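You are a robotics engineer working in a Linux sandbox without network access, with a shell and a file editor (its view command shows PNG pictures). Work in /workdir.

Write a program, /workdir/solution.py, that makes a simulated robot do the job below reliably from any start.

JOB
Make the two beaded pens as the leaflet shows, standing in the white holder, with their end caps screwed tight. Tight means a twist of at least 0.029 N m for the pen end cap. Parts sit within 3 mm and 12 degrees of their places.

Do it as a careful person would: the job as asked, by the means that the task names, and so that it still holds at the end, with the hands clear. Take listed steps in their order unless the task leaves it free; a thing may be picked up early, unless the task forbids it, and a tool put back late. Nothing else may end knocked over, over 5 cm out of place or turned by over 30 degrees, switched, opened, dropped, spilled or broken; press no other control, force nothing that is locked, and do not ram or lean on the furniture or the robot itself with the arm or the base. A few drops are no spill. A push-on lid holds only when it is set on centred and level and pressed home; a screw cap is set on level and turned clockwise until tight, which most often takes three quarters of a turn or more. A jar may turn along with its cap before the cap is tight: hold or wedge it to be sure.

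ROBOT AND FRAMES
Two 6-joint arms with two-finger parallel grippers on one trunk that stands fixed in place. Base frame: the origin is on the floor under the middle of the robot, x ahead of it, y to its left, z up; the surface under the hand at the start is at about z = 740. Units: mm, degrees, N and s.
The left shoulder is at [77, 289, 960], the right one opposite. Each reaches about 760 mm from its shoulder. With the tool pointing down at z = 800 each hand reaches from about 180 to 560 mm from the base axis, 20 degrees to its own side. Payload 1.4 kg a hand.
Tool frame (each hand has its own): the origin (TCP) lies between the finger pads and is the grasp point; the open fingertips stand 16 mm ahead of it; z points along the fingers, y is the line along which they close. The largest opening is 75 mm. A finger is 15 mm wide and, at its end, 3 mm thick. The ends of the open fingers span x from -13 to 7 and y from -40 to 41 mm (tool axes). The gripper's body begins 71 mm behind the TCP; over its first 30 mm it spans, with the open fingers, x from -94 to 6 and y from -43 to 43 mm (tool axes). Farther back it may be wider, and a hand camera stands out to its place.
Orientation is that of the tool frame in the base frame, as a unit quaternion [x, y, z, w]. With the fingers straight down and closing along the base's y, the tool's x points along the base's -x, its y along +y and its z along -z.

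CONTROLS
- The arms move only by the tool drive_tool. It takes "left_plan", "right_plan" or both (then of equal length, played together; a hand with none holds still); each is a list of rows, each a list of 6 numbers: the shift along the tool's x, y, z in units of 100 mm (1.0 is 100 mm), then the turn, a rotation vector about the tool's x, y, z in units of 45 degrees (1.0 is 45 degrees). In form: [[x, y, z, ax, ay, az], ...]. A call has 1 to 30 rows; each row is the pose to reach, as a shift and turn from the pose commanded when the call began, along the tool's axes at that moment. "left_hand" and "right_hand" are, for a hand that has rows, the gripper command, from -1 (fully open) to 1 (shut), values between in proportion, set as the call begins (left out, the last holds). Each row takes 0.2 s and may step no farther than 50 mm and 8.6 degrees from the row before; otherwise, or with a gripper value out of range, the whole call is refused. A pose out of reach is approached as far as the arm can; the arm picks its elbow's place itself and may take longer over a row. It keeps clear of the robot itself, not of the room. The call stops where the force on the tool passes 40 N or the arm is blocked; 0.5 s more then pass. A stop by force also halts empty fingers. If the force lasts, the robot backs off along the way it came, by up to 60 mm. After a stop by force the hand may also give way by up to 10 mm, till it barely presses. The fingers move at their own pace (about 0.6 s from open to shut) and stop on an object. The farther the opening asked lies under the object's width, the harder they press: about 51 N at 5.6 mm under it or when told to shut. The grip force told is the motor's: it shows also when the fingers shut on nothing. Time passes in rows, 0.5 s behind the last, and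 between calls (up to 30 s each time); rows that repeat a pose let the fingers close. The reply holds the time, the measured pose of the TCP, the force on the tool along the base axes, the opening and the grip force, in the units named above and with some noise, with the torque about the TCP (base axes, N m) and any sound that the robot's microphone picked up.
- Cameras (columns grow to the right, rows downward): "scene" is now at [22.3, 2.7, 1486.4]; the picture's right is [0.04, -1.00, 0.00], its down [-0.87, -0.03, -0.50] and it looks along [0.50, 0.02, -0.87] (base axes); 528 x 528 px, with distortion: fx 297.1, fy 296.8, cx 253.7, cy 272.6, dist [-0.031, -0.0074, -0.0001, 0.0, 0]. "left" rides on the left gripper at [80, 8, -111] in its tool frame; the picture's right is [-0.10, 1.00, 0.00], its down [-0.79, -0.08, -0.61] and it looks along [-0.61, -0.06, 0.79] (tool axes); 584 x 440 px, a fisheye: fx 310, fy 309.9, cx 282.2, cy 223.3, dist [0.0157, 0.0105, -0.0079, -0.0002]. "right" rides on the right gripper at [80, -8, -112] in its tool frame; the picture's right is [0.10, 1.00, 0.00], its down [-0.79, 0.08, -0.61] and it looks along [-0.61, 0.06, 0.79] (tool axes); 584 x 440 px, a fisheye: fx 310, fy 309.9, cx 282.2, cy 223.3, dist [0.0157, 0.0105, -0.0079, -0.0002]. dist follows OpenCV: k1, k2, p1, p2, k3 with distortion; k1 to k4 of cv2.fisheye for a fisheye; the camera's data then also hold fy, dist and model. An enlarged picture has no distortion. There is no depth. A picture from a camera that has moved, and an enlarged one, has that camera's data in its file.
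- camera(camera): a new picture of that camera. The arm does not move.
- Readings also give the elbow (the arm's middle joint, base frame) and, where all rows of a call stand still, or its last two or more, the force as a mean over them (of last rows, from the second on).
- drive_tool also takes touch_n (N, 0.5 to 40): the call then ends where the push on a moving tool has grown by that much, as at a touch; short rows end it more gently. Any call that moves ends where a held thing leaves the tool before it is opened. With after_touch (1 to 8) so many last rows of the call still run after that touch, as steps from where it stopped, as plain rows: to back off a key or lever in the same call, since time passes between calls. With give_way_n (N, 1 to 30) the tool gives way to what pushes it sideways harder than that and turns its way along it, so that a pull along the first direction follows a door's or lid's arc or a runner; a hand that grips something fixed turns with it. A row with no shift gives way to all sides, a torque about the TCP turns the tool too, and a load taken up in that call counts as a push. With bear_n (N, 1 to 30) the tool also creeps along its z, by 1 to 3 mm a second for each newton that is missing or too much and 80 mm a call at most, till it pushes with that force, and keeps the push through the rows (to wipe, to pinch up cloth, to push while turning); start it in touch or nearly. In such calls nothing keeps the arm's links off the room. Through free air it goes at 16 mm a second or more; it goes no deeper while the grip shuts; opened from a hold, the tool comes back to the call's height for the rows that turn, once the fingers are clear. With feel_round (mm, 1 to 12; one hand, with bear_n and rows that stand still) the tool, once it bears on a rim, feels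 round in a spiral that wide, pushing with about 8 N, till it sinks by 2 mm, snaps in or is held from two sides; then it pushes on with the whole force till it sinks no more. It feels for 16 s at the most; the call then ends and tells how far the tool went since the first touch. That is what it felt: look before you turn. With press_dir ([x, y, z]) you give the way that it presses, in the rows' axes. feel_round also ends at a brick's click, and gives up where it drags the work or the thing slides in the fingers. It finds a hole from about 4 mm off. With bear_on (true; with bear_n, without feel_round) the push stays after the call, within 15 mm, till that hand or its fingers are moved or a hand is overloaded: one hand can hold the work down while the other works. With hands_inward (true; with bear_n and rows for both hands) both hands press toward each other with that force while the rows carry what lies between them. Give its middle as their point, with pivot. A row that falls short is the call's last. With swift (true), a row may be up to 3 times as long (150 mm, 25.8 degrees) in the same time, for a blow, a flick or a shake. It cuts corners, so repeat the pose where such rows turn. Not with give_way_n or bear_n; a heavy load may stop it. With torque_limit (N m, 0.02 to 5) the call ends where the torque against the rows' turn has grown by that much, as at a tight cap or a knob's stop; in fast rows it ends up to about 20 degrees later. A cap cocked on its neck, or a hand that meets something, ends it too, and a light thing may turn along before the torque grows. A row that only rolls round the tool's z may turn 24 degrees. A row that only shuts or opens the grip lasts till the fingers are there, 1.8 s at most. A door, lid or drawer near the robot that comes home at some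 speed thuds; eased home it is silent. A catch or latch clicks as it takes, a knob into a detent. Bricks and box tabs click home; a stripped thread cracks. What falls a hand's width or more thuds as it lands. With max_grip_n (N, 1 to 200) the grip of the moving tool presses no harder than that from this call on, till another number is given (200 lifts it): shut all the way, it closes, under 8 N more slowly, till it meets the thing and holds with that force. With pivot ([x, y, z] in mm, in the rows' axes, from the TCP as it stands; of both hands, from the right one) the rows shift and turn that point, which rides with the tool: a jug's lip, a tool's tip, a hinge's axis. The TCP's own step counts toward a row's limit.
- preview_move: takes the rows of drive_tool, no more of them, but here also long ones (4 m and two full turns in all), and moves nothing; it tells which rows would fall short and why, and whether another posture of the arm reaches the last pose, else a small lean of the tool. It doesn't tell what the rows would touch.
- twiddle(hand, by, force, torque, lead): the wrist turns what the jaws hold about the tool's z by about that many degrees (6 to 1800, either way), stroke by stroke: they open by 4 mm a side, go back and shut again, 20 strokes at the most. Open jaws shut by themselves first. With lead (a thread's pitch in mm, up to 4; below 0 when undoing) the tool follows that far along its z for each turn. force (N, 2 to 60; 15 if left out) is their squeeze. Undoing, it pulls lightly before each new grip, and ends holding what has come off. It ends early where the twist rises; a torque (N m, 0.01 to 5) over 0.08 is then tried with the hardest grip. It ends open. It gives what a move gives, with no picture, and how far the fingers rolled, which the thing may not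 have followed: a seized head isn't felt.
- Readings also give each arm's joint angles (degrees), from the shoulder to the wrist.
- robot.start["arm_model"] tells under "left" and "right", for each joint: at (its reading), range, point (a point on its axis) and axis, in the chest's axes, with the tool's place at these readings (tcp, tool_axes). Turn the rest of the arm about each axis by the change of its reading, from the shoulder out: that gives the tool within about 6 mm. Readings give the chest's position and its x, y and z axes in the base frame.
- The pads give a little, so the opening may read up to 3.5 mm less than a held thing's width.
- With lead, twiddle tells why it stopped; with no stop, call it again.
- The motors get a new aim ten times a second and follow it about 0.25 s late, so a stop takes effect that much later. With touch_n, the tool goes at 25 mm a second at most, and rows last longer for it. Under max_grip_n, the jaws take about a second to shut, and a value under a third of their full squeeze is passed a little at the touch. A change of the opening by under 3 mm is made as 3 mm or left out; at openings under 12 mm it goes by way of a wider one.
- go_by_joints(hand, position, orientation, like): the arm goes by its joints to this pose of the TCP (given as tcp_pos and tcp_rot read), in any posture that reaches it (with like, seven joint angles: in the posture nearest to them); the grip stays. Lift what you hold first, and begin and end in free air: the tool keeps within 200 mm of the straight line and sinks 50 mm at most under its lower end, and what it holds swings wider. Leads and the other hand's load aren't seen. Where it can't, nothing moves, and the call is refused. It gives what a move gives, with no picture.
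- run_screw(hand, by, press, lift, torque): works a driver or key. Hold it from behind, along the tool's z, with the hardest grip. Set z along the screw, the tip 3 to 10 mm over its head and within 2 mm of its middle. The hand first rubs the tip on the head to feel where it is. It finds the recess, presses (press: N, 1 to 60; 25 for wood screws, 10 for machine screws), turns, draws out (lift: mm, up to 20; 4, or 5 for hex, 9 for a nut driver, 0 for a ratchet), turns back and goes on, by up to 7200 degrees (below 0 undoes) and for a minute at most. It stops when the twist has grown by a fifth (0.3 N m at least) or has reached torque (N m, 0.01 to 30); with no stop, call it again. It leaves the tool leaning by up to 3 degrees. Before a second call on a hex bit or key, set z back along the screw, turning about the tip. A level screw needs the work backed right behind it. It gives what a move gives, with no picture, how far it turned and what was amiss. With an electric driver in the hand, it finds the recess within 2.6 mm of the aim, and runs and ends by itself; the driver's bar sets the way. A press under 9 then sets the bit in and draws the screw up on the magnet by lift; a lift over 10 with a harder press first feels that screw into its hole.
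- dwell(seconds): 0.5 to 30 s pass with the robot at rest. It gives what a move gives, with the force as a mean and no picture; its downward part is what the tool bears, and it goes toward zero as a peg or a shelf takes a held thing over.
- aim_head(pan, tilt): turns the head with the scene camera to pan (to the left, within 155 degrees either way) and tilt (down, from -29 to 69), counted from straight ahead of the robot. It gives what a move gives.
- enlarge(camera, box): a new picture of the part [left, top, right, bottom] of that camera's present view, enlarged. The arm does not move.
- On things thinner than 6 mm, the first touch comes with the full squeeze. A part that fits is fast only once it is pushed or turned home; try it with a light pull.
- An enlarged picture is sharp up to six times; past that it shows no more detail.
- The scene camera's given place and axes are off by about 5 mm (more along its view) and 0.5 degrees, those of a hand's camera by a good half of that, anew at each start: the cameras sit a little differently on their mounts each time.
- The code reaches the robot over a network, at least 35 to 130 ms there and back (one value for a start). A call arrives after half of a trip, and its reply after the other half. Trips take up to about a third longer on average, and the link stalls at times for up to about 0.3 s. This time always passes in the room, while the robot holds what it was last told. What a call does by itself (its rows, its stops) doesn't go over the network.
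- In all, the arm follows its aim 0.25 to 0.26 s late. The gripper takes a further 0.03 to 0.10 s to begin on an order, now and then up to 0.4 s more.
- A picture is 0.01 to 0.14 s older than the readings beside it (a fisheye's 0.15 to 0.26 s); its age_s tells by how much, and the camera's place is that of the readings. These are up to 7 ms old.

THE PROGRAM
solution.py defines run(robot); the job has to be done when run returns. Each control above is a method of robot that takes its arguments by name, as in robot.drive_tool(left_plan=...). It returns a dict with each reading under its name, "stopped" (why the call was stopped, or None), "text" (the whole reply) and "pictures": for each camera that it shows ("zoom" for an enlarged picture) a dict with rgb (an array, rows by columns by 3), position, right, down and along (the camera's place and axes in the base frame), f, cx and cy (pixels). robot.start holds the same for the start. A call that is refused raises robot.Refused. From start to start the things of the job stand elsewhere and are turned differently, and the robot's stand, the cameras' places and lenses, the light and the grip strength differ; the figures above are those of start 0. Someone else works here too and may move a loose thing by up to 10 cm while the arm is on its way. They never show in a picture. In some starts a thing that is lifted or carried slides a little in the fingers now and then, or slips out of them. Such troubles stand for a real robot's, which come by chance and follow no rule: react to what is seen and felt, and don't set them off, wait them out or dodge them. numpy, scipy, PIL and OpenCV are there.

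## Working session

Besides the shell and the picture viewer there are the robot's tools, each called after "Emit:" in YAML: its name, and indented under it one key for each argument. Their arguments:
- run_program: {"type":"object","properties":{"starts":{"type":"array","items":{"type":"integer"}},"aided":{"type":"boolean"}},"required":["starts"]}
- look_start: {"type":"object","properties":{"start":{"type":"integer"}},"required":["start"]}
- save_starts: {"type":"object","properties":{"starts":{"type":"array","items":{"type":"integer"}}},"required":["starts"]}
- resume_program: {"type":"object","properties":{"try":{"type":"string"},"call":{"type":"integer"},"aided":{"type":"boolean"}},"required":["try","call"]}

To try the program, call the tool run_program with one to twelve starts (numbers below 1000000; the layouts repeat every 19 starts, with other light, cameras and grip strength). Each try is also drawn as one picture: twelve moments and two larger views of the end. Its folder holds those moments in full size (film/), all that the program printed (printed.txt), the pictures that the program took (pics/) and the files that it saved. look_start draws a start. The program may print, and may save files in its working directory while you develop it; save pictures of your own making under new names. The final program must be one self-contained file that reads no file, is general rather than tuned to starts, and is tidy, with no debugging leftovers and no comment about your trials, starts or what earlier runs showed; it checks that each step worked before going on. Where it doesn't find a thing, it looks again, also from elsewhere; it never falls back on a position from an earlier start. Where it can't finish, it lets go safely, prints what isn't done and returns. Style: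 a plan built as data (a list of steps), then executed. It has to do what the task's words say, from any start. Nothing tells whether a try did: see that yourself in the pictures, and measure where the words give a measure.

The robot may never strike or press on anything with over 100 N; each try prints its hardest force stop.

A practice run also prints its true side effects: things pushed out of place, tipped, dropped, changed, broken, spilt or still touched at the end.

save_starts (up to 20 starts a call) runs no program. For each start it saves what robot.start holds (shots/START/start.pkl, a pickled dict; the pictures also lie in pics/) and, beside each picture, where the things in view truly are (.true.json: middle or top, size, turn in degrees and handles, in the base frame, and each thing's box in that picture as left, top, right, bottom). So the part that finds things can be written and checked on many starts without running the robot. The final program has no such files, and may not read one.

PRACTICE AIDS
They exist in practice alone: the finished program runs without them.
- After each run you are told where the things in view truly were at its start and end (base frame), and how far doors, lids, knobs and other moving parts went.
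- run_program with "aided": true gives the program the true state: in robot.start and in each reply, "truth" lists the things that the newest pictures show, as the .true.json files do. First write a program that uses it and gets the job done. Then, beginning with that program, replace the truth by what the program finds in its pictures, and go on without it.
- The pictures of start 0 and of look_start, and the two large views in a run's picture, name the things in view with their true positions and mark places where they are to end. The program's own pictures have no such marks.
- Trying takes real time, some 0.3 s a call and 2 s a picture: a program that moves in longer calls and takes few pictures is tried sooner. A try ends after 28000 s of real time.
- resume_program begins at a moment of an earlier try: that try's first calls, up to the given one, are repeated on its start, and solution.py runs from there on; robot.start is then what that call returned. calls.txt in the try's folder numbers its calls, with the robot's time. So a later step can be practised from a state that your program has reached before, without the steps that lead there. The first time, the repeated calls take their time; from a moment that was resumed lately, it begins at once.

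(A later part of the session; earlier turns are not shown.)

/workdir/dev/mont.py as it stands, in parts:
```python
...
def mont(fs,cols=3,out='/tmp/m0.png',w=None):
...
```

```bash
cd /workdir; for s in 76 77 83 86 87 94; do echo "--- $s"; grep -B9 "TROUBLE the pink pen is not" runs/026_start$s/log.txt | head -10 | cut -c1-150; done
```

```text
--- 76
205  256.4 play right 1 {'max_grip_n': 200, 'right_hand': 0.31} at [432.9   2.2 949.7] err [-0.18 -0.39  0.29] 0.2 F [-0.3, 0.4, -0.2] w 26.5 0.0  
206  258.3 play right 7  at [473.1  23.  823.7] err [-1.29  1.18  0.66] 0.3 F [-0.2, 0.0, 0.4] w 26.5 0.0  
207  258.3    fit right right OK 0.78 [ 0.58 -0.11 -0.53 -0.04 -0.02 -0.05]
207  258.3    fit right holder OK 0.83 [-1.87 -0.88 -0.99 -0.32 -0.18 -0.43]
207  258.3    fit right pink pen OK 0.98 [ 0.31 -0.   -0.32  0.11  0.05  0.02]
208  260.7 play right 7  at [480.5  60.2 809.7] err [ 0.84 -0.19  1.85] 0.2 F [2.0, 0.0, -0.4] w 26.5 0.1  
209  262.0 play right 3  at [479.   63.2 806.3] err [-0.08 -0.63  0.99] 0.2 F [-1.5, -0.5, 0.5] w 26.5 0.0  
210  262.0    fit right pink pen FAIL 0.00 [0. 0. 0. 0. 0. 0.]
211  262.0    fit right pink pen FAIL 0.00 [0. 0. 0. 0. 0. 0.]
211  262.0 TROUBLE the pink pen is not where it was
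--- 77
212  280.8    fit right holder OK 0.88 [-1.34 -2.75 -1.01 -0.18 -0.39 -1.22]
212  280.8    fit right pink pen OK 0.95 [ 0.29  0.24 -0.35  0.26  0.11  0.02]
213  283.4 play right 7  at [512.5  78.4 808.6] err [ 1.9  -1.36  0.77] 0.4 F [-0.3, -0.7, 0.4] w 25.5 0.1  
214  284.6 play right 3  at [510.9  82.8 806.8] err [ 1.88 -1.89  0.74] 0.4 F [-0.2, -0.1, -0.2] w 25.5 0.0  
215  284.6    fit right pink pen FAIL 0.00 [ 0.12  1.53 -0.31 -0.54  0.59 -0.11]
216  284.6    fit right pink pen OK 1.00 [-0.03  1.04 -0.56 -0.68  0.13  0.02]
217  286.0 play right 2  at [510.5  85.4 807.8] err [ 2.8  -0.24  1.7 ] 0.5 F [0.3, 0.7, -0.2] w 25.5 0.0  
218  286.0    fit right pink pen FAIL 0.00 [0. 0. 0. 0. 0. 0.]
219  286.0    fit right pink pen FAIL 0.00 [0. 0. 0. 0. 0. 0.]
219  286.0 TROUBLE the pink pen is not where it was
--- 83
222  270.4 play right 1 {'max_grip_n': 200, 'right_hand': 0.31} at [509.1  15.8 951.9] err [ 1.04 -0.14  0.63] 0.2 F [-0.7, -0.8, -0.6] w 25.9 0.1  
223  272.8 play right 9  at [553.7  42.4 824.2] err [-0.73  3.23  1.81] 0.5 F [-5.5, -0.9, 0.6] w 25.9 0.1  
224  272.8    fit right right OK 0.76 [ 0.3  -0.09 -0.58  0.05 -0.04 -0.  ]
224  272.8    fit right holder OK 0.80 [ 1.67  2.41  1.64 -0.49  0.29 -0.33]
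224  272.8    fit right pink pen OK 0.97 [-0.5  -0.32 -0.35 -0.27 -0.02  0.03]
225  275.2 play right 7  at [550.9  78.7 811.7] err [ 0.94 -0.73  3.11] 0.4 F [0.5, -0.1, -0.6] w 25.9 0.1  
226  276.5 play right 4  at [548.8  82.5 806. ] err [ 1.11 -0.51  1.79] 0.5 F [0.1, -1.3, 1.1] w 25.9 0.1  
227  276.5    fit right pink pen FAIL 0.00 [0. 0. 0. 0. 0. 0.]
228  276.5    fit right pink pen FAIL 0.00 [0. 0. 0. 0. 0. 0.]
228  276.5 TROUBLE the pink pen is not where it was
--- 86
240  309.1 play right 1 {'max_grip_n': 200, 'right_hand': 0.31} at [504.2  18.4 951.9] err [-0.19 -0.3   1.33] 0.2 F [-1.2, 0.1, -0.7] w 25.8 0.2  
241  311.2 play right 7  at [541.1  44.9 824.6] err [0.32 2.92 1.36] 0.3 F [-1.2, 0.1, -0.8] w 25.8 0.0  
242  311.2    fit right right OK 0.72 [ 0.7  -0.11 -0.6  -0.04  0.04 -0.02]
242  311.2    fit right holder OK 0.80 [ 0.73  0.85 -0.74  0.31  0.67  0.39]
242  311.2    fit right pink pen OK 0.99 [-0.35 -0.03 -0.42 -0.02 -0.    0.01]
243  313.7 play right 7  at [541.4  79.5 809.8] err [ 0.35 -1.69  1.64] 0.5 F [-1.2, -1.3, 0.2] w 25.8 0.1  
244  315.0 play right 3  at [540.7  85.  808.3] err [-0.04 -0.89  2.73] 0.6 F [-0.6, -1.4, 0.5] w 25.8 0.1  
245  315.0    fit right pink pen FAIL 0.00 [0. 0. 0. 0. 0. 0.]
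246  315.0    fit right pink pen FAIL 0.00 [0. 0. 0. 0. 0. 0.]
246  315.0 TROUBLE the pink pen is not where it was
--- 87
248  297.0    fit right right OK 0.73 [ 0.89 -0.11 -0.52 -0.08 -0.05 -0.02]
248  297.0    fit right holder OK 0.73 [ 1.71  0.    0.66  0.46  0.19 -0.44]
248  297.0    fit right pink pen OK 0.86 [-0.66 -0.55 -0.59 -0.3   0.    0.01]
249  299.5 play right 7  at [437.7  84.6 809.8] err [-0.87 -1.33  1.66] 0.6 F [0.2, -0.4, 0.3] w 25.7 0.1  
250  300.7 play right 3  at [440.8  89.3 807.2] err [ 0.72 -0.94  2.2 ] 0.7 F [-0.8, -0.4, 0.8] w 25.7 0.1  
251  301.7 play right 2  at [440.3  90.7 807.6] err [2.05 0.35 2.6 ] 0.8 F [-0.7, -0.6, 0.3] w 25.7 0.1  
252  302.7 play right 2  at [438.4  89.2 805.4] err [1.68 0.46 1.17] 0.7 F [-0.7, 0.2, -0.4] w 25.7 0.1  
253  302.7    fit right pink pen FAIL 0.00 [0. 0. 0. 0. 0. 0.]
254  302.7    fit right pink pen FAIL 0.00 [0. 0. 0. 0. 0. 0.]
254  302.7 TROUBLE the pink pen is not where it was
--- 94
233  284.8 play right 3  at [547.8 127.4 809.3] err [ 1.18 -0.27  2.22] 0.3 F [-1.2, -0.6, -0.5] w 26.0 0.0  
234  285.8 play right 2  at [544.8 126.1 803.2] err [-0.19 -0.87 -2.1 ] 0.3 F [5.2, 2.0, -1.3] w 26.0 0.2  
235  287.0 play right 3  at [548.2 127.  810. ] err [ 1.63 -0.76  0.37] 0.3 F [1.9, 1.3, -1.4] w 26.0 0.0  
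236  287.0    fit right pink pen OK 0.77 [-0.4   0.56  1.43 -0.02 -0.03  0.02]
237  288.1 play right 2  at [545.4 127.3 803.5] err [ 0.13 -0.7  -4.83] 0.4 F [2.0, 0.4, -0.4] w 26.0 0.0  
238  289.2 play right 3  at [545.6 126.5 805.2] err [-0.59 -0.85 -7.34] 0.5 F [1.3, 0.4, 0.4] w 26.0 0.1  
239  290.2 play right 2  at [544.9 126.6 806.5] err [-1.81 -1.58 -8.25] 0.7 F [0.0, 0.6, 0.1] w 26.0 0.0  
240  290.2    fit right pink pen FAIL 0.00 [0. 0. 0. 0. 0. 0.]
241  290.2    fit right pink pen FAIL 0.00 [0. 0. 0. 0. 0. 0.]
241  290.2 TROUBLE the pink pen is not where it was
```

```bash
cd /workdir; python3 - <<'E'
import sys; sys.path.insert(0,'dev'); from mont import mont
mont([f'runs/026_start{s}/ov_{n}.jpg' for s,n in((76,207),(76,210),(76,211),(86,242),(86,245),(86,246),(94,236),(94,240))],4,w=440)
E
grep -A8 "== tighten" runs/021_start70/log.txt | head -30 | cut -c1-160
```

```text
303  396.3 == tighten left cap pink pen
303  396.3 == park left
304  403.9 play left 14  at [ 359.8  343.2 1069.6] err [ 2.7   1.59 -0.48] 0.4 F [0.0, 0.1, -0.1] w 29.8 0.1  
305  405.1 play right 2 {'max_grip_n': 200, 'right_hand': 0.31} at [454.4  -7.9 935.4] err [ 0.62 -0.42  0.84] 0.2 F [0.8, -0.2, 0.0] w 25.8 0.1  
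306  408.1 play right 12  at [519.1   7.  824.9] err [1.1  2.66 2.05] 0.6 F [-0.5, 0.8, -0.2] w 25.8 0.1  
307  408.1    fit right right OK 0.77 [ 0.85 -0.15 -0.55 -0.08 -0.02 -0.05]
307  408.1    fit right holder OK 0.81 [ 1.2  -0.67  0.53 -0.07  0.16 -0.09]
307  408.1    fit right pink pen OK 0.94 [-0.33 -0.16 -0.08 -0.12  0.03  0.04]
308  411.1 play right 8  at [518.9  41.6 811.2] err [-0.83 -0.38  2.19] 0.1 F [-1.1, -0.9, 0.1] w 25.8 0.1  
--
701 1029.1 == tighten right cap teal pen
701 1029.1 == park left
702 1034.8 play left 15  at [ 358.8  339.4 1069.9] err [ 1.66 -2.39 -0.76] 0.5 F [-0.4, -0.5, -0.6] w 33.0 0.1  
703 1035.8 play right 2 {'max_grip_n': 200, 'right_hand': 0.31} at [537.9 -24.2 943.1] err [ 0.07  1.09 -4.46] 0.4 F [1.3, -0.3, 0.5] w 25.6 0.0  
704 1039.0 play right 13  at [543.6 -51.9 824.5] err [3.07 2.09 1.87] 0.2 F [-0.5, 0.4, 1.4] w 25.6 0.0  
705 1039.0    fit right right OK 0.77 [ 0.57 -0.08 -0.56 -0.02  0.02  0.01]
705 1039.0    fit right holder OK 0.82 [ 1.67  0.31  0.03  0.29 -0.02 -0.29]
705 1039.0    fit right teal pen OK 0.98 [ 0.07  0.31 -0.06  0.04 -0.08  0.03]
706 1042.1 play right 8  at [560.2 -24.8 809.3] err [ 0.64 -2.65  0.29] 0.1 F [-0.1, 0.0, 0.3] w 25.6 0.0  
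```

View /tmp/m0.png

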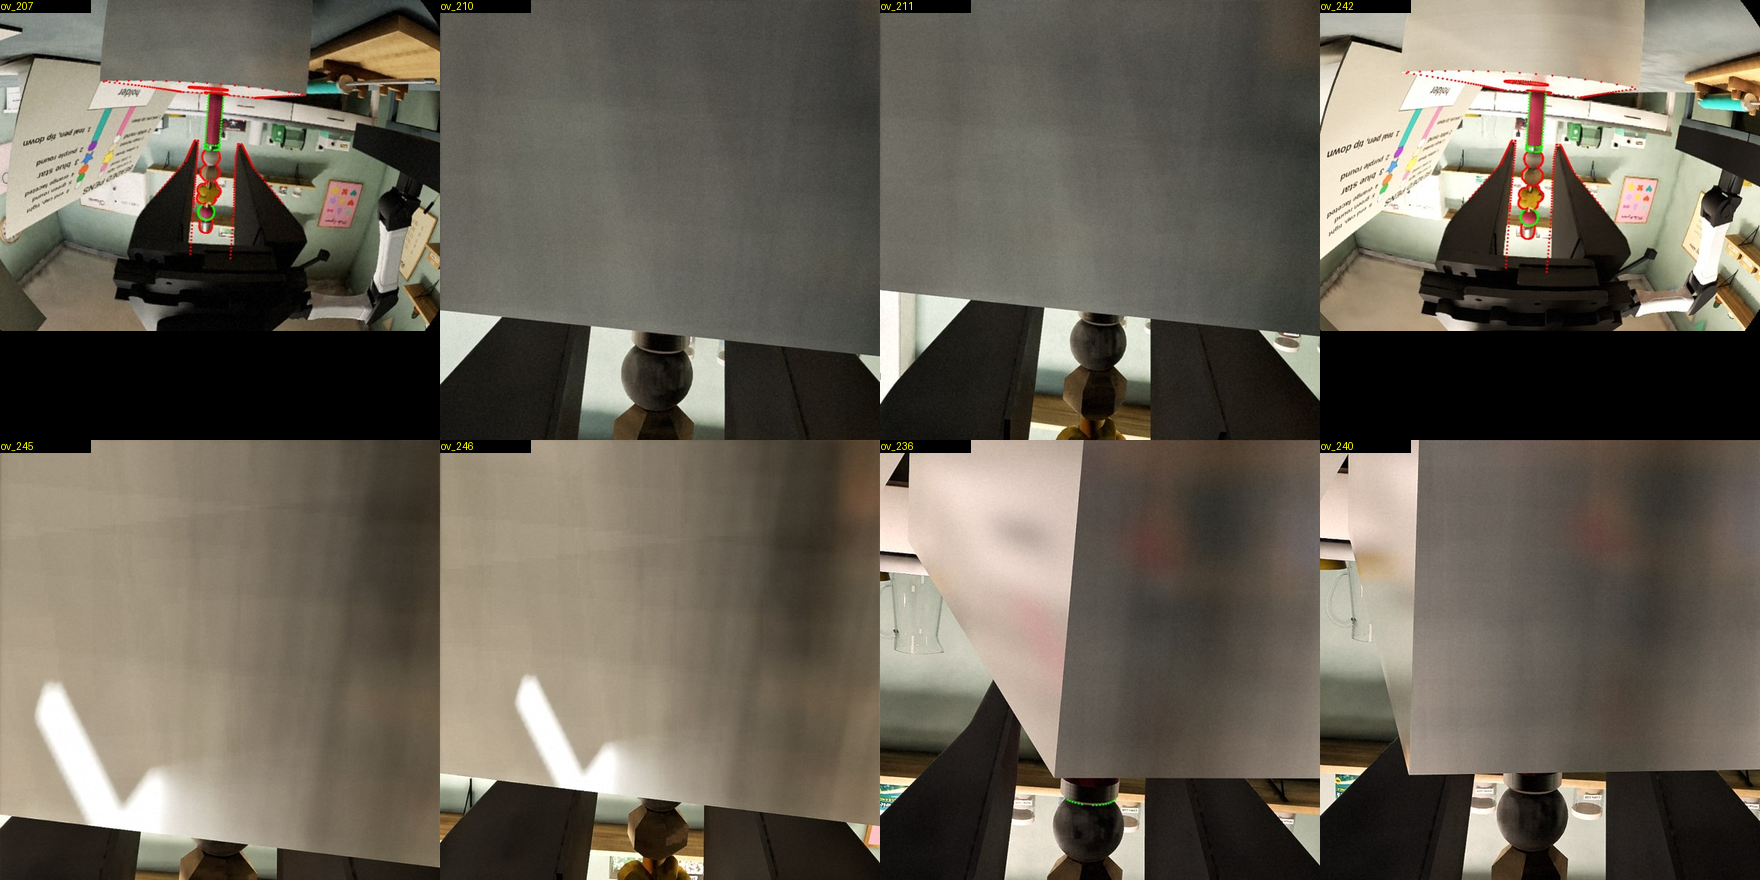

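```bash
cd /workdir; grep -B12 "TROUBLE" runs/026_start81/log.txt | grep -v "held right" | cut -c1-150 | head -60; echo ---82;  awk '/== stand_pen teal/{f=1} f' runs/026_start82/log.txt | head -120 | cut -c1-170
```

```text
535  716.5 == seize right teal pen
536  718.0 play right 3 {'max_grip_n': 200, 'right_hand': 1.0} at [520.9  10.5 807.5] err [2.28 0.42 2.08] 0.5 F [-0.9, -0.2, -0.2] w 10.7 55.2  
537  719.0 play left 1 {'max_grip_n': 200, 'left_hand': 0.36} at [ 358.6  340.  1070.4] err [ 0.85 -1.26 -0.1 ] 0.3 F [0.1, -0.3, 0.5] w 24.0 0.0  
538  723.2 play left 18  at [512.3  45.5 929. ] err [0.42 2.22 1.07] 0.6 F [-1.6, 0.8, 0.1] w 24.0 0.1  
539  723.2    fit left left OK 0.74 [ 0.16  0.16  0.01  0.08 -0.1   0.02]
539  723.2    fit left teal pen FAIL 0.00 [0. 0. 0. 0. 0. 0.]
539  723.2       plain 0.00 against 0.00
539  723.2    fit left right cap FAIL 0.00 [0. 0. 0. 0. 0. 0.]
540  723.2    fit left left OK 0.78 [-0.01  0.09 -0.36  0.12 -0.04  0.02]
540  723.2    fit left teal pen FAIL 0.00 [0. 0. 0. 0. 0. 0.]
540  723.2       plain 0.00 against 0.00
540  723.2    fit left right cap FAIL 0.00 [0. 0. 0. 0. 0. 0.]
540  723.2 TROUBLE the right cap is not where it was
--
563  759.4 == seize right teal pen
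564  760.9 play right 3 {'max_grip_n': 200, 'right_hand': 1.0} at [521.7   9.9 807.4] err [ 0.14 -0.07  0.75] 0.4 F [-0.8, -0.3, 0.4] w 10.7 55.4  
565  761.7 play left 1 {'max_grip_n': 200, 'left_hand': 0.36} at [ 358.2  341.3 1069.3] err [ 0.68 -0.51 -1.14] 0.2 F [-0.6, 0.1, -0.8] w 24.0 0.0  
566  765.9 play left 18  at [512.9  43.7 930.2] err [0.79 1.92 1.76] 0.5 F [0.1, -0.7, 1.2] w 24.0 0.2  
567  765.9    fit left left OK 0.73 [ 0.11  0.1  -0.14  0.03 -0.09  0.01]
567  765.9    fit left teal pen FAIL 0.00 [0. 0. 0. 0. 0. 0.]
567  765.9       plain 0.00 against 0.00
567  765.9    fit left right cap FAIL 0.00 [0. 0. 0. 0. 0. 0.]
568  765.9    fit left left OK 0.79 [ 0.03  0.09 -0.35  0.09 -0.03  0.03]
568  765.9    fit left teal pen FAIL 0.00 [0. 0. 0. 0. 0. 0.]
568  765.9       plain 0.00 against 0.00
568  765.9    fit left right cap FAIL 0.00 [0. 0. 0. 0. 0. 0.]
568  765.9 TROUBLE the right cap is not where it was
--
593  803.1 == seize right teal pen
594  804.7 play right 3 {'max_grip_n': 200, 'right_hand': 1.0} at [521.9  11.2 808.8] err [ 0.4  -0.62  1.07] 0.3 F [-0.6, -1.2, 0.3] w 10.7 55.2  
595  805.4 play left 1 {'max_grip_n': 200, 'left_hand': 0.36} at [ 359.2  342.2 1069.3] err [ 1.54  0.31 -0.72] 0.3 F [-0.1, 0.4, -0.9] w 24.0 0.0  
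596  809.8 play left 18  at [513.4  45.2 930.5] err [0.73 2.61 1.67] 0.8 F [-0.5, 0.5, -0.1] w 24.0 0.1  
597  809.8    fit left left OK 0.74 [0.56 0.04 0.11 0.09 0.02 0.  ]
597  809.8    fit left teal pen FAIL 0.00 [0. 0. 0. 0. 0. 0.]
597  809.8       plain 0.00 against 0.00
597  809.8    fit left right cap FAIL 0.00 [0. 0. 0. 0. 0. 0.]
598  809.8    fit left left OK 0.75 [ 0.05  0.08 -0.37  0.06  0.05 -0.09]
598  809.8    fit left teal pen FAIL 0.00 [0. 0. 0. 0. 0. 0.]
598  809.8       plain 0.00 against 0.00
598  809.8    fit left right cap FAIL 0.00 [0. 0. 0. 0. 0. 0.]
598  809.8 TROUBLE the right cap is not where it was
--
625  848.5 == seize right teal pen
626  850.2 play right 3 {'max_grip_n': 200, 'right_hand': 1.0} at [521.    9.5 805.7] err [ 1.58 -0.05  0.38] 0.3 F [-0.2, 0.5, 0.2] w 10.7 55.2  
627  850.9 play left 1 {'max_grip_n': 200, 'left_hand': 0.36} at [ 358.8  341.7 1068.3] err [ 1.21 -0.07 -1.25] 0.4 F [0.4, -0.8, 1.4] w 24.0 0.1  
628  855.3 play left 18  at [513.  45. 929.] err [-0.09  2.73 -0.05] 0.7 F [-0.4, -0.1, 0.2] w 24.0 0.0  
629  855.3    fit left left OK 0.74 [ 0.24  0.09  0.04  0.08 -0.03  0.03]
629  855.3    fit left teal pen FAIL 0.00 [0. 0. 0. 0. 0. 0.]
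629  855.3       plain 0.00 against 0.00
629  855.3    fit left right cap FAIL 0.00 [0. 0. 0. 0. 0. 0.]
630  855.3    fit left left OK 0.82 [-0.    0.07 -0.33  0.07  0.03 -0.06]
630  855.3    fit left teal pen FAIL 0.00 [0. 0. 0. 0. 0. 0.]
630  855.3       plain 0.00 against 0.00
630  855.3    fit left right cap FAIL 0.00 [0. 0. 0. 0. 0. 0.]
630  855.3 TROUBLE the right cap is not where it was
---82
361  516.3 == stand_pen teal pen
361  516.3 == take_pen teal pen
361  516.3 == park right
362  522.5 play right 23  at [ 356.8 -341.1 1067.9] err [-0.34  0.61 -1.94] 0.6 F [-0.7, 0.4, -1.1] w 23.8 0.0  
363  523.9 play left 1 {'max_grip_n': 200, 'left_hand': 0.41} at [484.3 101.1 821.8] err [-0.65  0.2  -0.51] 0.4 F [1.6, 0.5, 0.3] w 21.7 0.2  
364  529.3 play left 24  at [293.3   3.3 819.4] err [2.04 0.52 5.48] 0.8 F [0.4, 0.7, 0.1] w 21.7 0.1  
365  529.3    fit left left OK 0.71 [ 0.62  0.05 -0.27  0.06 -0.02 -0.01]
365  529.3    fit left rest OK 0.92 [ 2.71 -0.49  1.45 -1.05 -0.61 -0.33]
366  529.3    fit left teal pen OK 0.87 [ 0.4   0.37 -0.4   0.17 -0.01 -0.05]
367  531.9 play left 7  at [295.2   7.7 783.2] err [ 0.33 -0.48  5.49] 0.3 F [-0.9, 1.3, 1.5] w 21.7 0.0  
368  533.3 play left 4  at [295.5   8.4 775.7] err [-0.06 -1.38  6.57] 0.3 F [0.3, -0.3, 0.0] w 21.7 0.1  
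369  533.3    fit left teal pen OK 0.79 [-0.44 -0.65 -0.04  0.07  0.12  0.03]
370  534.5 play left 2  at [296.2  10.3 773.7] err [-0.14 -0.94  5.69] 0.3 F [-0.2, -1.3, -0.2] w 21.7 0.0  
371  534.5    fit left teal pen OK 0.82 [-0.35 -0.19 -0.33  0.04  0.05  0.01]
371  534.5 == seize left teal pen
372  536.8 play left 3 {'max_grip_n': 25, 'left_hand': 1.0} at [295.2  10.7 771.8] err [-1.04 -0.14  3.89] 0.3 F [-0.2, 0.3, 0.7] w 1.0 60.3  
373  538.8 play left 7  at [294.4  13.4 805.6] err [-0.56  2.53 -1.57] 0.6 F [-0.7, -0.5, -1.0] w 1.0 59.9  
374  538.8    fit left teal pen OK 0.88 [ 1.59 -0.15 -0.83 -0.14 -0.64  0.  ]
374  538.8       held teal pen true-belief [ 8.8 -2.4  0.5] tilt true 90 belief 89
374  538.8 TROUBLE no free way for the left arm
374  538.8 == recover teal pen
374  538.8 == disengage
375  543.7 play left 1  at [292.6  13.  805.5] err [-0.88  0.33  0.41] 0.2 F [-1.2, 2.0, -0.1] w 1.0 60.2  
376  544.5 play right 1  at [ 357.1 -341.9 1068.4] err [ 0.1 -0.4  0.1] 0.0 F [0.4, -0.1, 0.3] w 23.8 0.1  
377  546.5 play left 7  at [293.9  14.4 843.8] err [ 0.52  1.73 -1.29] 0.4 F [-0.4, -0.1, -1.7] w 1.0 60.1  
377  546.5 == find_furniture
377  546.5 == park left
379  555.6 play left 39  at [ 356.1  342.4 1070.7] err [-0.89  0.98  0.38] 0.3 F [1.0, 0.0, 0.0] w 1.3 21.8  
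379  555.6 == park right
382  556.7 == find left board
383  556.7    fit scene left board OK 0.90 [ 1.82 -0.81 -0.63 -0.03  0.01  0.03]
383  556.7 == find right board
384  556.7    fit scene right board OK 0.96 [-0.68 -2.64  0.08 -0.02  0.01 -0.24]
384  556.7 == find rest
385  556.7    fit scene rest OK 1.00 [-3.06  1.   -0.29 -0.09  0.2   0.1 ]
385  556.7 == find holder
386  556.7    fit scene holder OK 0.68 [-0.72  0.75 -0.01  0.34 -0.54 -0.71]
386  556.7 == stand_pen teal pen
387  567.9 play left 19  at [527.1  -8.6 926.3] err [-1.02  0.65  2.5 ] 0.3 F [-1.3, 1.3, 1.2] w 1.6 23.0  
388  572.3 play right 15  at [ 407.2 -159.  1000.2] err [-0.85 -2.36  0.95] 0.8 F [-0.4, -0.5, -0.6] w 23.8 0.1  
389  572.3    fit right holder OK 0.71 [ 4.93 -4.39 -0.36  0.44 -0.57  0.35]
390  572.3    fit left teal pen FAIL 0.36 [-2.52 -0.13 -1.5   0.17  0.66 -0.01]
390  572.3       held teal pen true-belief [53.4 -6.1 10.1] tilt true 51 belief 0
391  572.3    fit right holder OK 0.68 [-1.02  1.35 -0.42 -0.15 -0.33  0.04]
391  572.3    fit right teal pen FAIL 0.22 [-16.68   2.89  -0.05   0.19   5.61   0.59]
391  572.3       held teal pen true-belief [53.4 -6.  10.1] tilt true 51 belief 0
392  572.3    fit right holder OK 0.61 [-0.23 -0.56  0.37  0.    0.11  0.28]
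392  572.3    fit right teal pen FAIL 0.25 [-19.97   0.63   0.8   -0.27   7.35   0.32]
392  572.3       held teal pen true-belief [53.4 -6.  10.1] tilt true 51 belief 0
392  572.3 TROUBLE the teal pen is not where it was
392  572.3 == recover teal pen
392  572.3 == disengage
393  575.0 play left 1  at [527.2  -8.6 926.6] err [ 0.39 -0.05 -0.12] 0.1 F [-1.0, 0.4, -0.4] w 1.6 23.1  
394  575.8 play right 1  at [ 407.8 -159.6 1000.8] err [ 0.4 -0.9  0.2] 0.2 F [0.3, 0.2, -0.3] w 23.8 0.1  
395  577.8 play left 7  at [528.   -8.2 961.4] err [ 1.09  0.35 -5.12] 0.5 F [0.2, 0.0, -0.3] w 1.6 23.2  
395  577.8 == find_furniture
395  577.8 == park left
396  585.9 play left 18  at [ 357.7  343.2 1070.5] err [0.58 1.51 0.53] 0.2 F [-1.0, 0.7, -1.8] w 1.6 23.0  
396  585.9 == park right
397  589.6 play right 15  at [ 359.  -340.  1069.6] err [ 2.06  1.78 -0.23] 0.9 F [-0.3, -0.3, -1.0] w 23.8 0.2  
400  590.6 == find left board
401  590.6    fit scene left board OK 0.90 [-0.18  0.07 -0.44 -0.13 -0.06  0.01]
401  590.6 == find right board
402  590.6    fit scene right board OK 0.93 [ 0.09 -0.25  0.37 -0.12 -0.01  0.02]
402  590.6 == find rest
403  590.6    fit scene rest OK 1.00 [-0.11 -0.05 -0.15 -0.11  0.19  0.03]
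403  590.6 == find holder
404  590.6    fit scene holder OK 0.70 [-0.32  2.67  0.06  0.23 -0.31 -0.41]
404  590.6 == stand_pen teal pen
405  602.0 play left 19  at [525.4  -9.3 925.3] err [-2.23  0.46  1.49] 0.2 F [0.0, 1.4, -0.3] w 1.6 23.1  
406  606.3 play right 15  at [ 407.6 -159.5  998.8] err [ 0.1  -2.29 -0.51] 1.0 F [-0.3, -0.3, -0.2] w 23.8 0.1  
407  606.3    fit right holder OK 0.69 [ 4.82 -4.57  0.47  0.47 -0.51  0.38]
408  606.3    fit left teal pen FAIL 0.42 [-9.43 -0.04  2.27 -0.02  4.42  0.02]
408  606.3       held teal pen true-belief [52.8 -6.3 10.1] tilt true 51 belief 0
409  606.3    fit right holder OK 0.69 [-1.13  1.2  -0.4  -0.21 -0.21  0.21]
409  606.3    fit right teal pen FAIL 0.23 [-20.15   2.18   1.37   0.24   8.34   0.31]
409  606.3       held teal pen true-belief [52.8 -6.2 10.1] tilt true 51 belief 0
410  606.3    fit right holder OK 0.63 [-0.18 -0.47  0.05 -0.06  0.17  0.47]
410  606.3    fit right teal pen FAIL 0.26 [-17.59   0.46   1.18  -0.16   6.71   0.17]
410  606.3       held teal pen true-belief [52.8 -6.2 10.1] tilt true 51 belief 0
410  606.3 TROUBLE the teal pen is not where it was
410  606.3 == recover teal pen
410  606.3 == disengage
411  609.0 play left 1  at [525.5  -9.5 925.8] err [ 0.18 -0.    0.14] 0.2 F [0.2, 0.4, 0.0] w 1.6 22.9  
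412  609.8 play right 1  at [ 407.9 -160.   998.9] err [ 0.3 -0.7  0.2] 0.2 F [-0.3, 0.0, 0.2] w 23.8 0.1  
413  611.8 play left 7  at [525.5  -9.4 960.3] err [ 0.08  0.1  -5.16] 0.6 F [0.2, 0.0, -1.1] w 1.6 22.9  
413  611.8 == find_furniture
413  611.8 == park left
414  619.9 play left 18  at [ 358.   341.1 1070.3] err [ 0.88 -0.68  0.33] 0.3 F [-0.4, -0.1, 0.0] w 1.6 22.5  
414  619.9 == park right
415  623.5 play right 15  at [ 359.4 -340.2 1067.1] err [ 2.53  1.58 -3.  ] 1.0 F [-0.4, -0.1, -0.8] w 23.8 0.0  
418  624.6 == find left board
419  624.6    fit scene left board OK 0.90 [-0.31  0.06 -0.42 -0.16 -0.08  0.01]
419  624.6 == find right board
420  624.6    fit scene right board OK 0.94 [ 0.09 -0.21  0.37 -0.16 -0.02  0.02]
420  624.6 == find rest
421  624.6    fit scene rest OK 1.00 [-0.05  0.   -0.11 -0.12  0.18  0.03]
421  624.6 == find holder
422  624.6    fit scene holder OK 0.70 [-1.14  2.94  0.05  0.18 -0.22 -0.69]
422  624.6 == stand_pen teal pen
423  635.7 play left 19  at [527.6  -9.6 925. ] err [0.23 0.68 1.18] 0.3 F [0.1, 0.6, 0.1] w 1.6 22.3  
424  640.2 play right 15  at [ 408.4 -159.2 1000.5] err [ 1.23 -1.54  1.25] 0.7 F [-0.7, 0.2, -0.5] w 23.8 0.0  
425  640.2    fit right holder OK 0.69 [ 4.21 -3.3  -0.    0.45 -0.44  0.27]
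426  640.2    fit left teal pen FAIL 0.33 [ 4.29 -0.32 -1.45 -0.18 -0.72 -0.  ]
426  640.2       held teal pen true-belief [51.6 -6.1  7.8] tilt true 48 belief 0
427  640.2    fit right holder OK 0.67 [-1.    0.91 -0.1  -0.21 -0.17  0.37]
427  640.2    fit right teal pen FAIL 0.23 [-7.43  2.23  1.02  0.07 -1.74  0.41]
427  640.2       held teal pen true-belief [51.7 -6.   7.8] tilt true 48 belief 0
428  640.2    fit right holder OK 0.61 [-0.23 -0.68  0.33 -0.02  0.16  0.4 ]
428  640.2    fit right teal pen FAIL 0.03 [133.95  -0.49  -5.11   0.14 -56.04  -0.55]
428  640.2       held teal pen true-belief [51.7 -6.   7.8] tilt true 48 belief 0
428  640.2 TROUBLE the teal pen is not where it was
428  640.2 == recover teal pen
428  640.2 == disengage
429  643.1 play left 1  at [527.5  -9.7 925.6] err [-0.04 -0.11 -0.44] 0.2 F [-0.3, -0.4, -0.5] w 1.6 23.2  
430  643.9 play right 1  at [ 408.8 -159.2 1001.6] err [ 0.4 -0.2  1.2] 0.2 F [1.8, -0.5, -0.1] w 23.8 0.2  
431  645.9 play left 7  at [527.2  -8.5 959.8] err [-0.34  1.09 -6.04] 0.6 F [0.8, -1.8, -1.2] w 1.6 23.0  
431  645.9 == find_furniture
431  645.9 == park left
432  654.0 play left 18  at [ 356.7  342.1 1068.4] err [-0.41  0.35 -1.57] 0.3 F [-0.4, 0.2, -0.7] w 1.6 23.6  
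```

```bash
cd /workdir; awk '/== stand_pen teal/{f=1} f' runs/026_start90/log.txt | grep -v "== find\|== park\|fit scene" | head -90 | cut -c1-170
```

```text
328  463.2 == stand_pen teal pen
328  463.2 == take_pen teal pen
329  468.1 play right 19  at [ 359.1 -342.9 1067.6] err [ 1.93 -1.19 -2.6 ] 0.3 F [0.3, 0.2, -0.6] w 25.8 0.1  
330  469.3 play left 1 {'max_grip_n': 200, 'left_hand': 0.41} at [522.3 126.5 929.8] err [-0.84  0.55 -5.59] 0.6 F [-1.2, 0.2, -1.6] w 20.7 0.1  
331  474.8 play left 24  at [346.6  -9.5 811. ] err [ 3.23 -0.95  0.36] 0.7 F [-0.4, 0.2, 0.4] w 20.7 0.1  
332  474.8    fit left left OK 0.68 [ 0.72 -0.02 -0.29  0.1  -0.   -0.01]
332  474.8    fit left rest OK 0.90 [ 0.62 -1.51  2.6  -0.68 -0.29  0.22]
333  474.8    fit left teal pen OK 0.92 [ 0.54  0.29  0.27 -0.01 -0.09 -0.07]
334  477.0 play left 6  at [351.3  -0.8 779.4] err [ 1.09 -2.25  2.4 ] 0.5 F [-0.1, 0.1, -0.6] w 20.7 0.2  
335  478.3 play left 4  at [349.5   2.9 771.7] err [ 0.08 -1.65  0.21] 0.4 F [0.3, 0.7, 0.7] w 20.7 0.0  
336  479.3 play left 2  at [350.6   2.5 772.7] err [-0.04 -1.28 -0.66] 0.4 F [-0.4, 0.1, 0.3] w 20.7 0.1  
337  479.3    fit left teal pen OK 0.72 [ 0.28 -0.84 -1.24 -0.29 -0.27 -0.04]
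337  479.3 == seize left teal pen
338  481.9 play left 3 {'max_grip_n': 25, 'left_hand': 1.0} at [350.7   1.9 771.2] err [ 0.06 -0.88 -2.06] 0.3 F [-0.6, -0.1, -0.4] w 1.4 25.4  
339  483.7 play left 6  at [350.4   3.2 799.7] err [-0.18  0.97 -6.99] 0.5 F [0.0, 0.5, -0.5] w 1.4 25.2  
340  483.7    fit left teal pen OK 0.97 [ 1.61 -0.1  -0.03 -0.08 -0.76  0.  ]
340  483.7       held teal pen true-belief [ 4.  -2.9 -0.5] tilt true 90 belief 90
342  491.1 play left 30  at [463.4  66.7 925.2] err [-0.2  -0.34 -0.34] 0.6 F [0.8, -0.3, 1.1] w 1.4 22.9  
343  494.8 play right 15  at [400.1 -16.5 911.3] err [-0.35 -3.57 -0.02] 0.7 F [-0.3, -0.8, 0.1] w 25.8 0.1  
344  494.8    fit right holder OK 0.77 [-1.6   1.27 -2.83  0.18  0.55  0.21]
345  494.8    fit left teal pen FAIL 0.27 [ 0.68 -0.4   1.36  0.03 -0.21  0.  ]
345  494.8       held teal pen true-belief [59.  46.5 10.2] tilt true 1 belief 0
346  494.8    fit right holder OK 0.87 [ 1.91  0.72 -0.4   0.03 -0.21  0.09]
346  494.8    fit right teal pen FAIL 0.29 [10.64 -0.   -0.45  0.12 -3.68  0.02]
346  494.8       held teal pen true-belief [58.9 46.3 10.2] tilt true 1 belief 0
347  494.8    fit right holder OK 0.87 [ 0.43  0.15 -0.17  0.07 -0.06  0.01]
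347  494.8    fit right teal pen FAIL 0.34 [15.36 -0.27  0.74 -0.16 -7.44 -0.01]
347  494.8       held teal pen true-belief [58.9 46.3 10.2] tilt true 1 belief 0
347  494.8 TROUBLE the teal pen is not where it was
347  494.8 == recover teal pen
347  494.8 == disengage
348  497.0 play left 1  at [463.4  66.9 923.3] err [-0.63 -0.14 -1.64] 0.4 F [-1.1, 1.1, 0.8] w 1.4 23.3  
349  497.8 play right 1  at [401.3 -17.7 914.3] err [ 1.1 -1.   0.7] 0.2 F [1.6, 1.0, -0.5] w 25.8 0.1  
350  499.7 play left 7  at [463.3  67.3 958.7] err [-0.83  0.36 -6.34] 0.7 F [1.9, -1.0, -1.7] w 1.4 22.8  
351  502.9 play left 13  at [ 355.5  340.5 1067.5] err [-1.62 -1.29 -2.5 ] 0.5 F [0.0, 0.0, -1.6] w 1.4 22.7  
352  506.5 play right 15  at [ 359.  -341.8 1066.7] err [ 1.14 -0.25 -1.3 ] 0.4 F [-0.6, 0.3, 0.0] w 25.8 0.1  
359  507.6 == stand_pen teal pen
360  513.0 play left 13  at [462.7  70.4 924.5] err [-0.68  2.56 -1.61] 0.6 F [0.1, 0.3, -1.0] w 1.4 23.0  
361  516.8 play right 15  at [399.1 -13.9 911.8] err [-0.68 -1.9   0.39] 0.4 F [-0.8, -1.2, 0.8] w 25.8 0.0  
362  516.8    fit right holder OK 0.82 [-0.96 -0.16 -1.88 -1.17  0.48  1.31]
363  516.8    fit left teal pen FAIL 0.27 [ 45.15  -0.4    8.06   0.01 -19.2   -0.02]
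363  516.8       held teal pen true-belief [59.3 47.3 -8.1] tilt true 2 belief 0
364  516.8    fit right holder OK 0.80 [ 0.31  0.18  0.3  -0.36  0.05  0.04]
364  516.8    fit right teal pen FAIL 0.37 [ 6.57 -0.2   8.63  0.08  2.03 -0.26]
364  516.8       held teal pen true-belief [59.3 47.4 -8.1] tilt true 2 belief 0
365  516.8    fit right holder OK 0.78 [-0.11 -0.06 -0.01 -0.15  0.05  0.  ]
365  516.8    fit right teal pen FAIL 0.36 [ 4.96 -0.13 15.14 -0.08  1.01 -0.08]
365  516.8       held teal pen true-belief [59.4 47.5 -8.1] tilt true 2 belief 0
365  516.8 TROUBLE the teal pen is not where it was
365  516.8 == recover teal pen
365  516.8 == disengage
366  518.9 play left 1  at [463.1  70.3 924.4] err [-0.45  0.52  0.16] 0.2 F [0.0, 0.3, 0.1] w 1.4 23.3  
367  519.7 play right 1  at [399.5 -14.4 912. ] err [ 0.3 -0.4  0. ] 0.2 F [-0.7, 0.3, -0.2] w 25.8 0.1  
368  521.6 play left 7  at [463.4  70.3 959.9] err [-0.25  0.52 -4.44] 0.4 F [-0.5, 0.6, -1.3] w 1.4 23.2  
369  524.8 play left 13  at [ 357.2  340.3 1068.7] err [ 0.02 -1.47 -1.25] 0.5 F [-1.1, -0.7, -0.6] w 1.4 23.0  
370  528.5 play right 15  at [ 359.  -340.8 1068.2] err [ 1.9   0.65 -1.58] 0.6 F [-0.2, 0.6, 0.0] w 25.8 0.0  
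377  529.5 == stand_pen teal pen
378  535.2 play left 13  at [462.4  71.8 924. ] err [-1.04  2.92 -2.1 ] 0.5 F [-0.5, 0.5, 0.2] w 1.4 23.2  
379  538.9 play right 15  at [398.3 -13.3 911. ] err [-1.69 -2.25 -0.39] 0.3 F [-0.7, -1.0, -0.4] w 25.8 0.1  
380  538.9    fit right holder OK 0.83 [-0.5  -0.71 -2.33  0.02  0.47  0.4 ]
381  538.9    fit left teal pen FAIL 0.29 [ 44.55  -0.48  13.89   0.01 -18.88  -0.02]
381  538.9       held teal pen true-belief [59.2 41.9 11.2] tilt true 1 belief 0
382  538.9    fit right holder OK 0.87 [ 1.23  0.6  -0.06 -0.02 -0.2   0.07]
382  538.9    fit right teal pen FAIL 0.40 [10.68 -0.84  9.28 -0.06  0.47 -0.18]
382  538.9       held teal pen true-belief [59.2 41.9 11.2] tilt true 1 belief 0
383  538.9    fit right holder OK 0.88 [ 0.42  0.14 -0.2   0.05 -0.05  0.  ]
383  538.9    fit right teal pen FAIL 0.33 [10.28  2.11 10.06  0.37  1.53 -0.13]
383  538.9       held teal pen true-belief [59.1 41.9 11.2] tilt true 1 belief 0
383  538.9 TROUBLE the teal pen is not where it was
383  538.9 == recover teal pen
383  538.9 == disengage
384  541.3 play left 1  at [462.7  71.2 924.2] err [-0.17 -0.26  0.24] 0.2 F [-1.0, 0.3, -0.2] w 1.4 23.2  
385  542.2 play right 1  at [399.2 -12.8 913.2] err [0.6 0.1 0.5] 0.2 F [-1.0, -1.0, -0.1] w 25.8 0.2  
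386  544.1 play left 7  at [462.9  71.3 960.3] err [-0.17 -0.06 -3.76] 0.6 F [0.3, -0.2, -1.5] w 1.4 22.8  
387  547.3 play left 13  at [ 357.3  340.  1068.3] err [ 0.21 -1.82 -1.63] 0.4 F [-0.1, 0.1, -1.2] w 1.4 22.8  
388  550.9 play right 15  at [ 358.9 -340.8 1068.1] err [ 1.93  0.84 -0.51] 0.4 F [-1.1, 1.0, -0.3] w 25.8 0.1  
395  552.0 == stand_pen teal pen
396  557.9 play left 13  at [462.9  71.2 926.6] err [-0.75  2.36  0.43] 0.7 F [-1.4, 0.7, -0.1] w 1.4 22.4  
397  561.6 play right 15  at [400.1 -13.6 911.9] err [ 0.01 -2.54  0.52] 0.5 F [-0.2, -0.7, -0.1] w 25.8 0.1  
398  561.6    fit right holder OK 0.84 [ 0.22  0.05 -2.16  0.09  0.41  0.93]
399  561.6    fit left teal pen FAIL 0.24 [ 82.41  -0.61   0.22  -0.05 -36.83  -0.06]
399  561.6       held teal pen true-belief [57.5 41.3  8.5] tilt true 2 belief 0
400  561.6    fit right holder OK 0.90 [ 1.19  0.76  0.12  0.07 -0.2   0.13]
400  561.6    fit right teal pen FAIL 0.41 [10.33 -1.95  6.8  -0.31  0.39 -0.14]
400  561.6       held teal pen true-belief [57.4 41.3  8.5] tilt true 2 belief 0
401  561.6    fit right holder OK 0.89 [ 0.42  0.08 -0.17  0.05 -0.04  0.01]
401  561.6    fit right teal pen FAIL 0.36 [ 9.91  1.33  8.92  0.29  2.2  -0.11]
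401  561.6       held teal pen true-belief [57.4 41.3  8.5] tilt true 2 belief 0
401  561.6 TROUBLE the teal pen is not where it was
401  561.6 == recover teal pen
```

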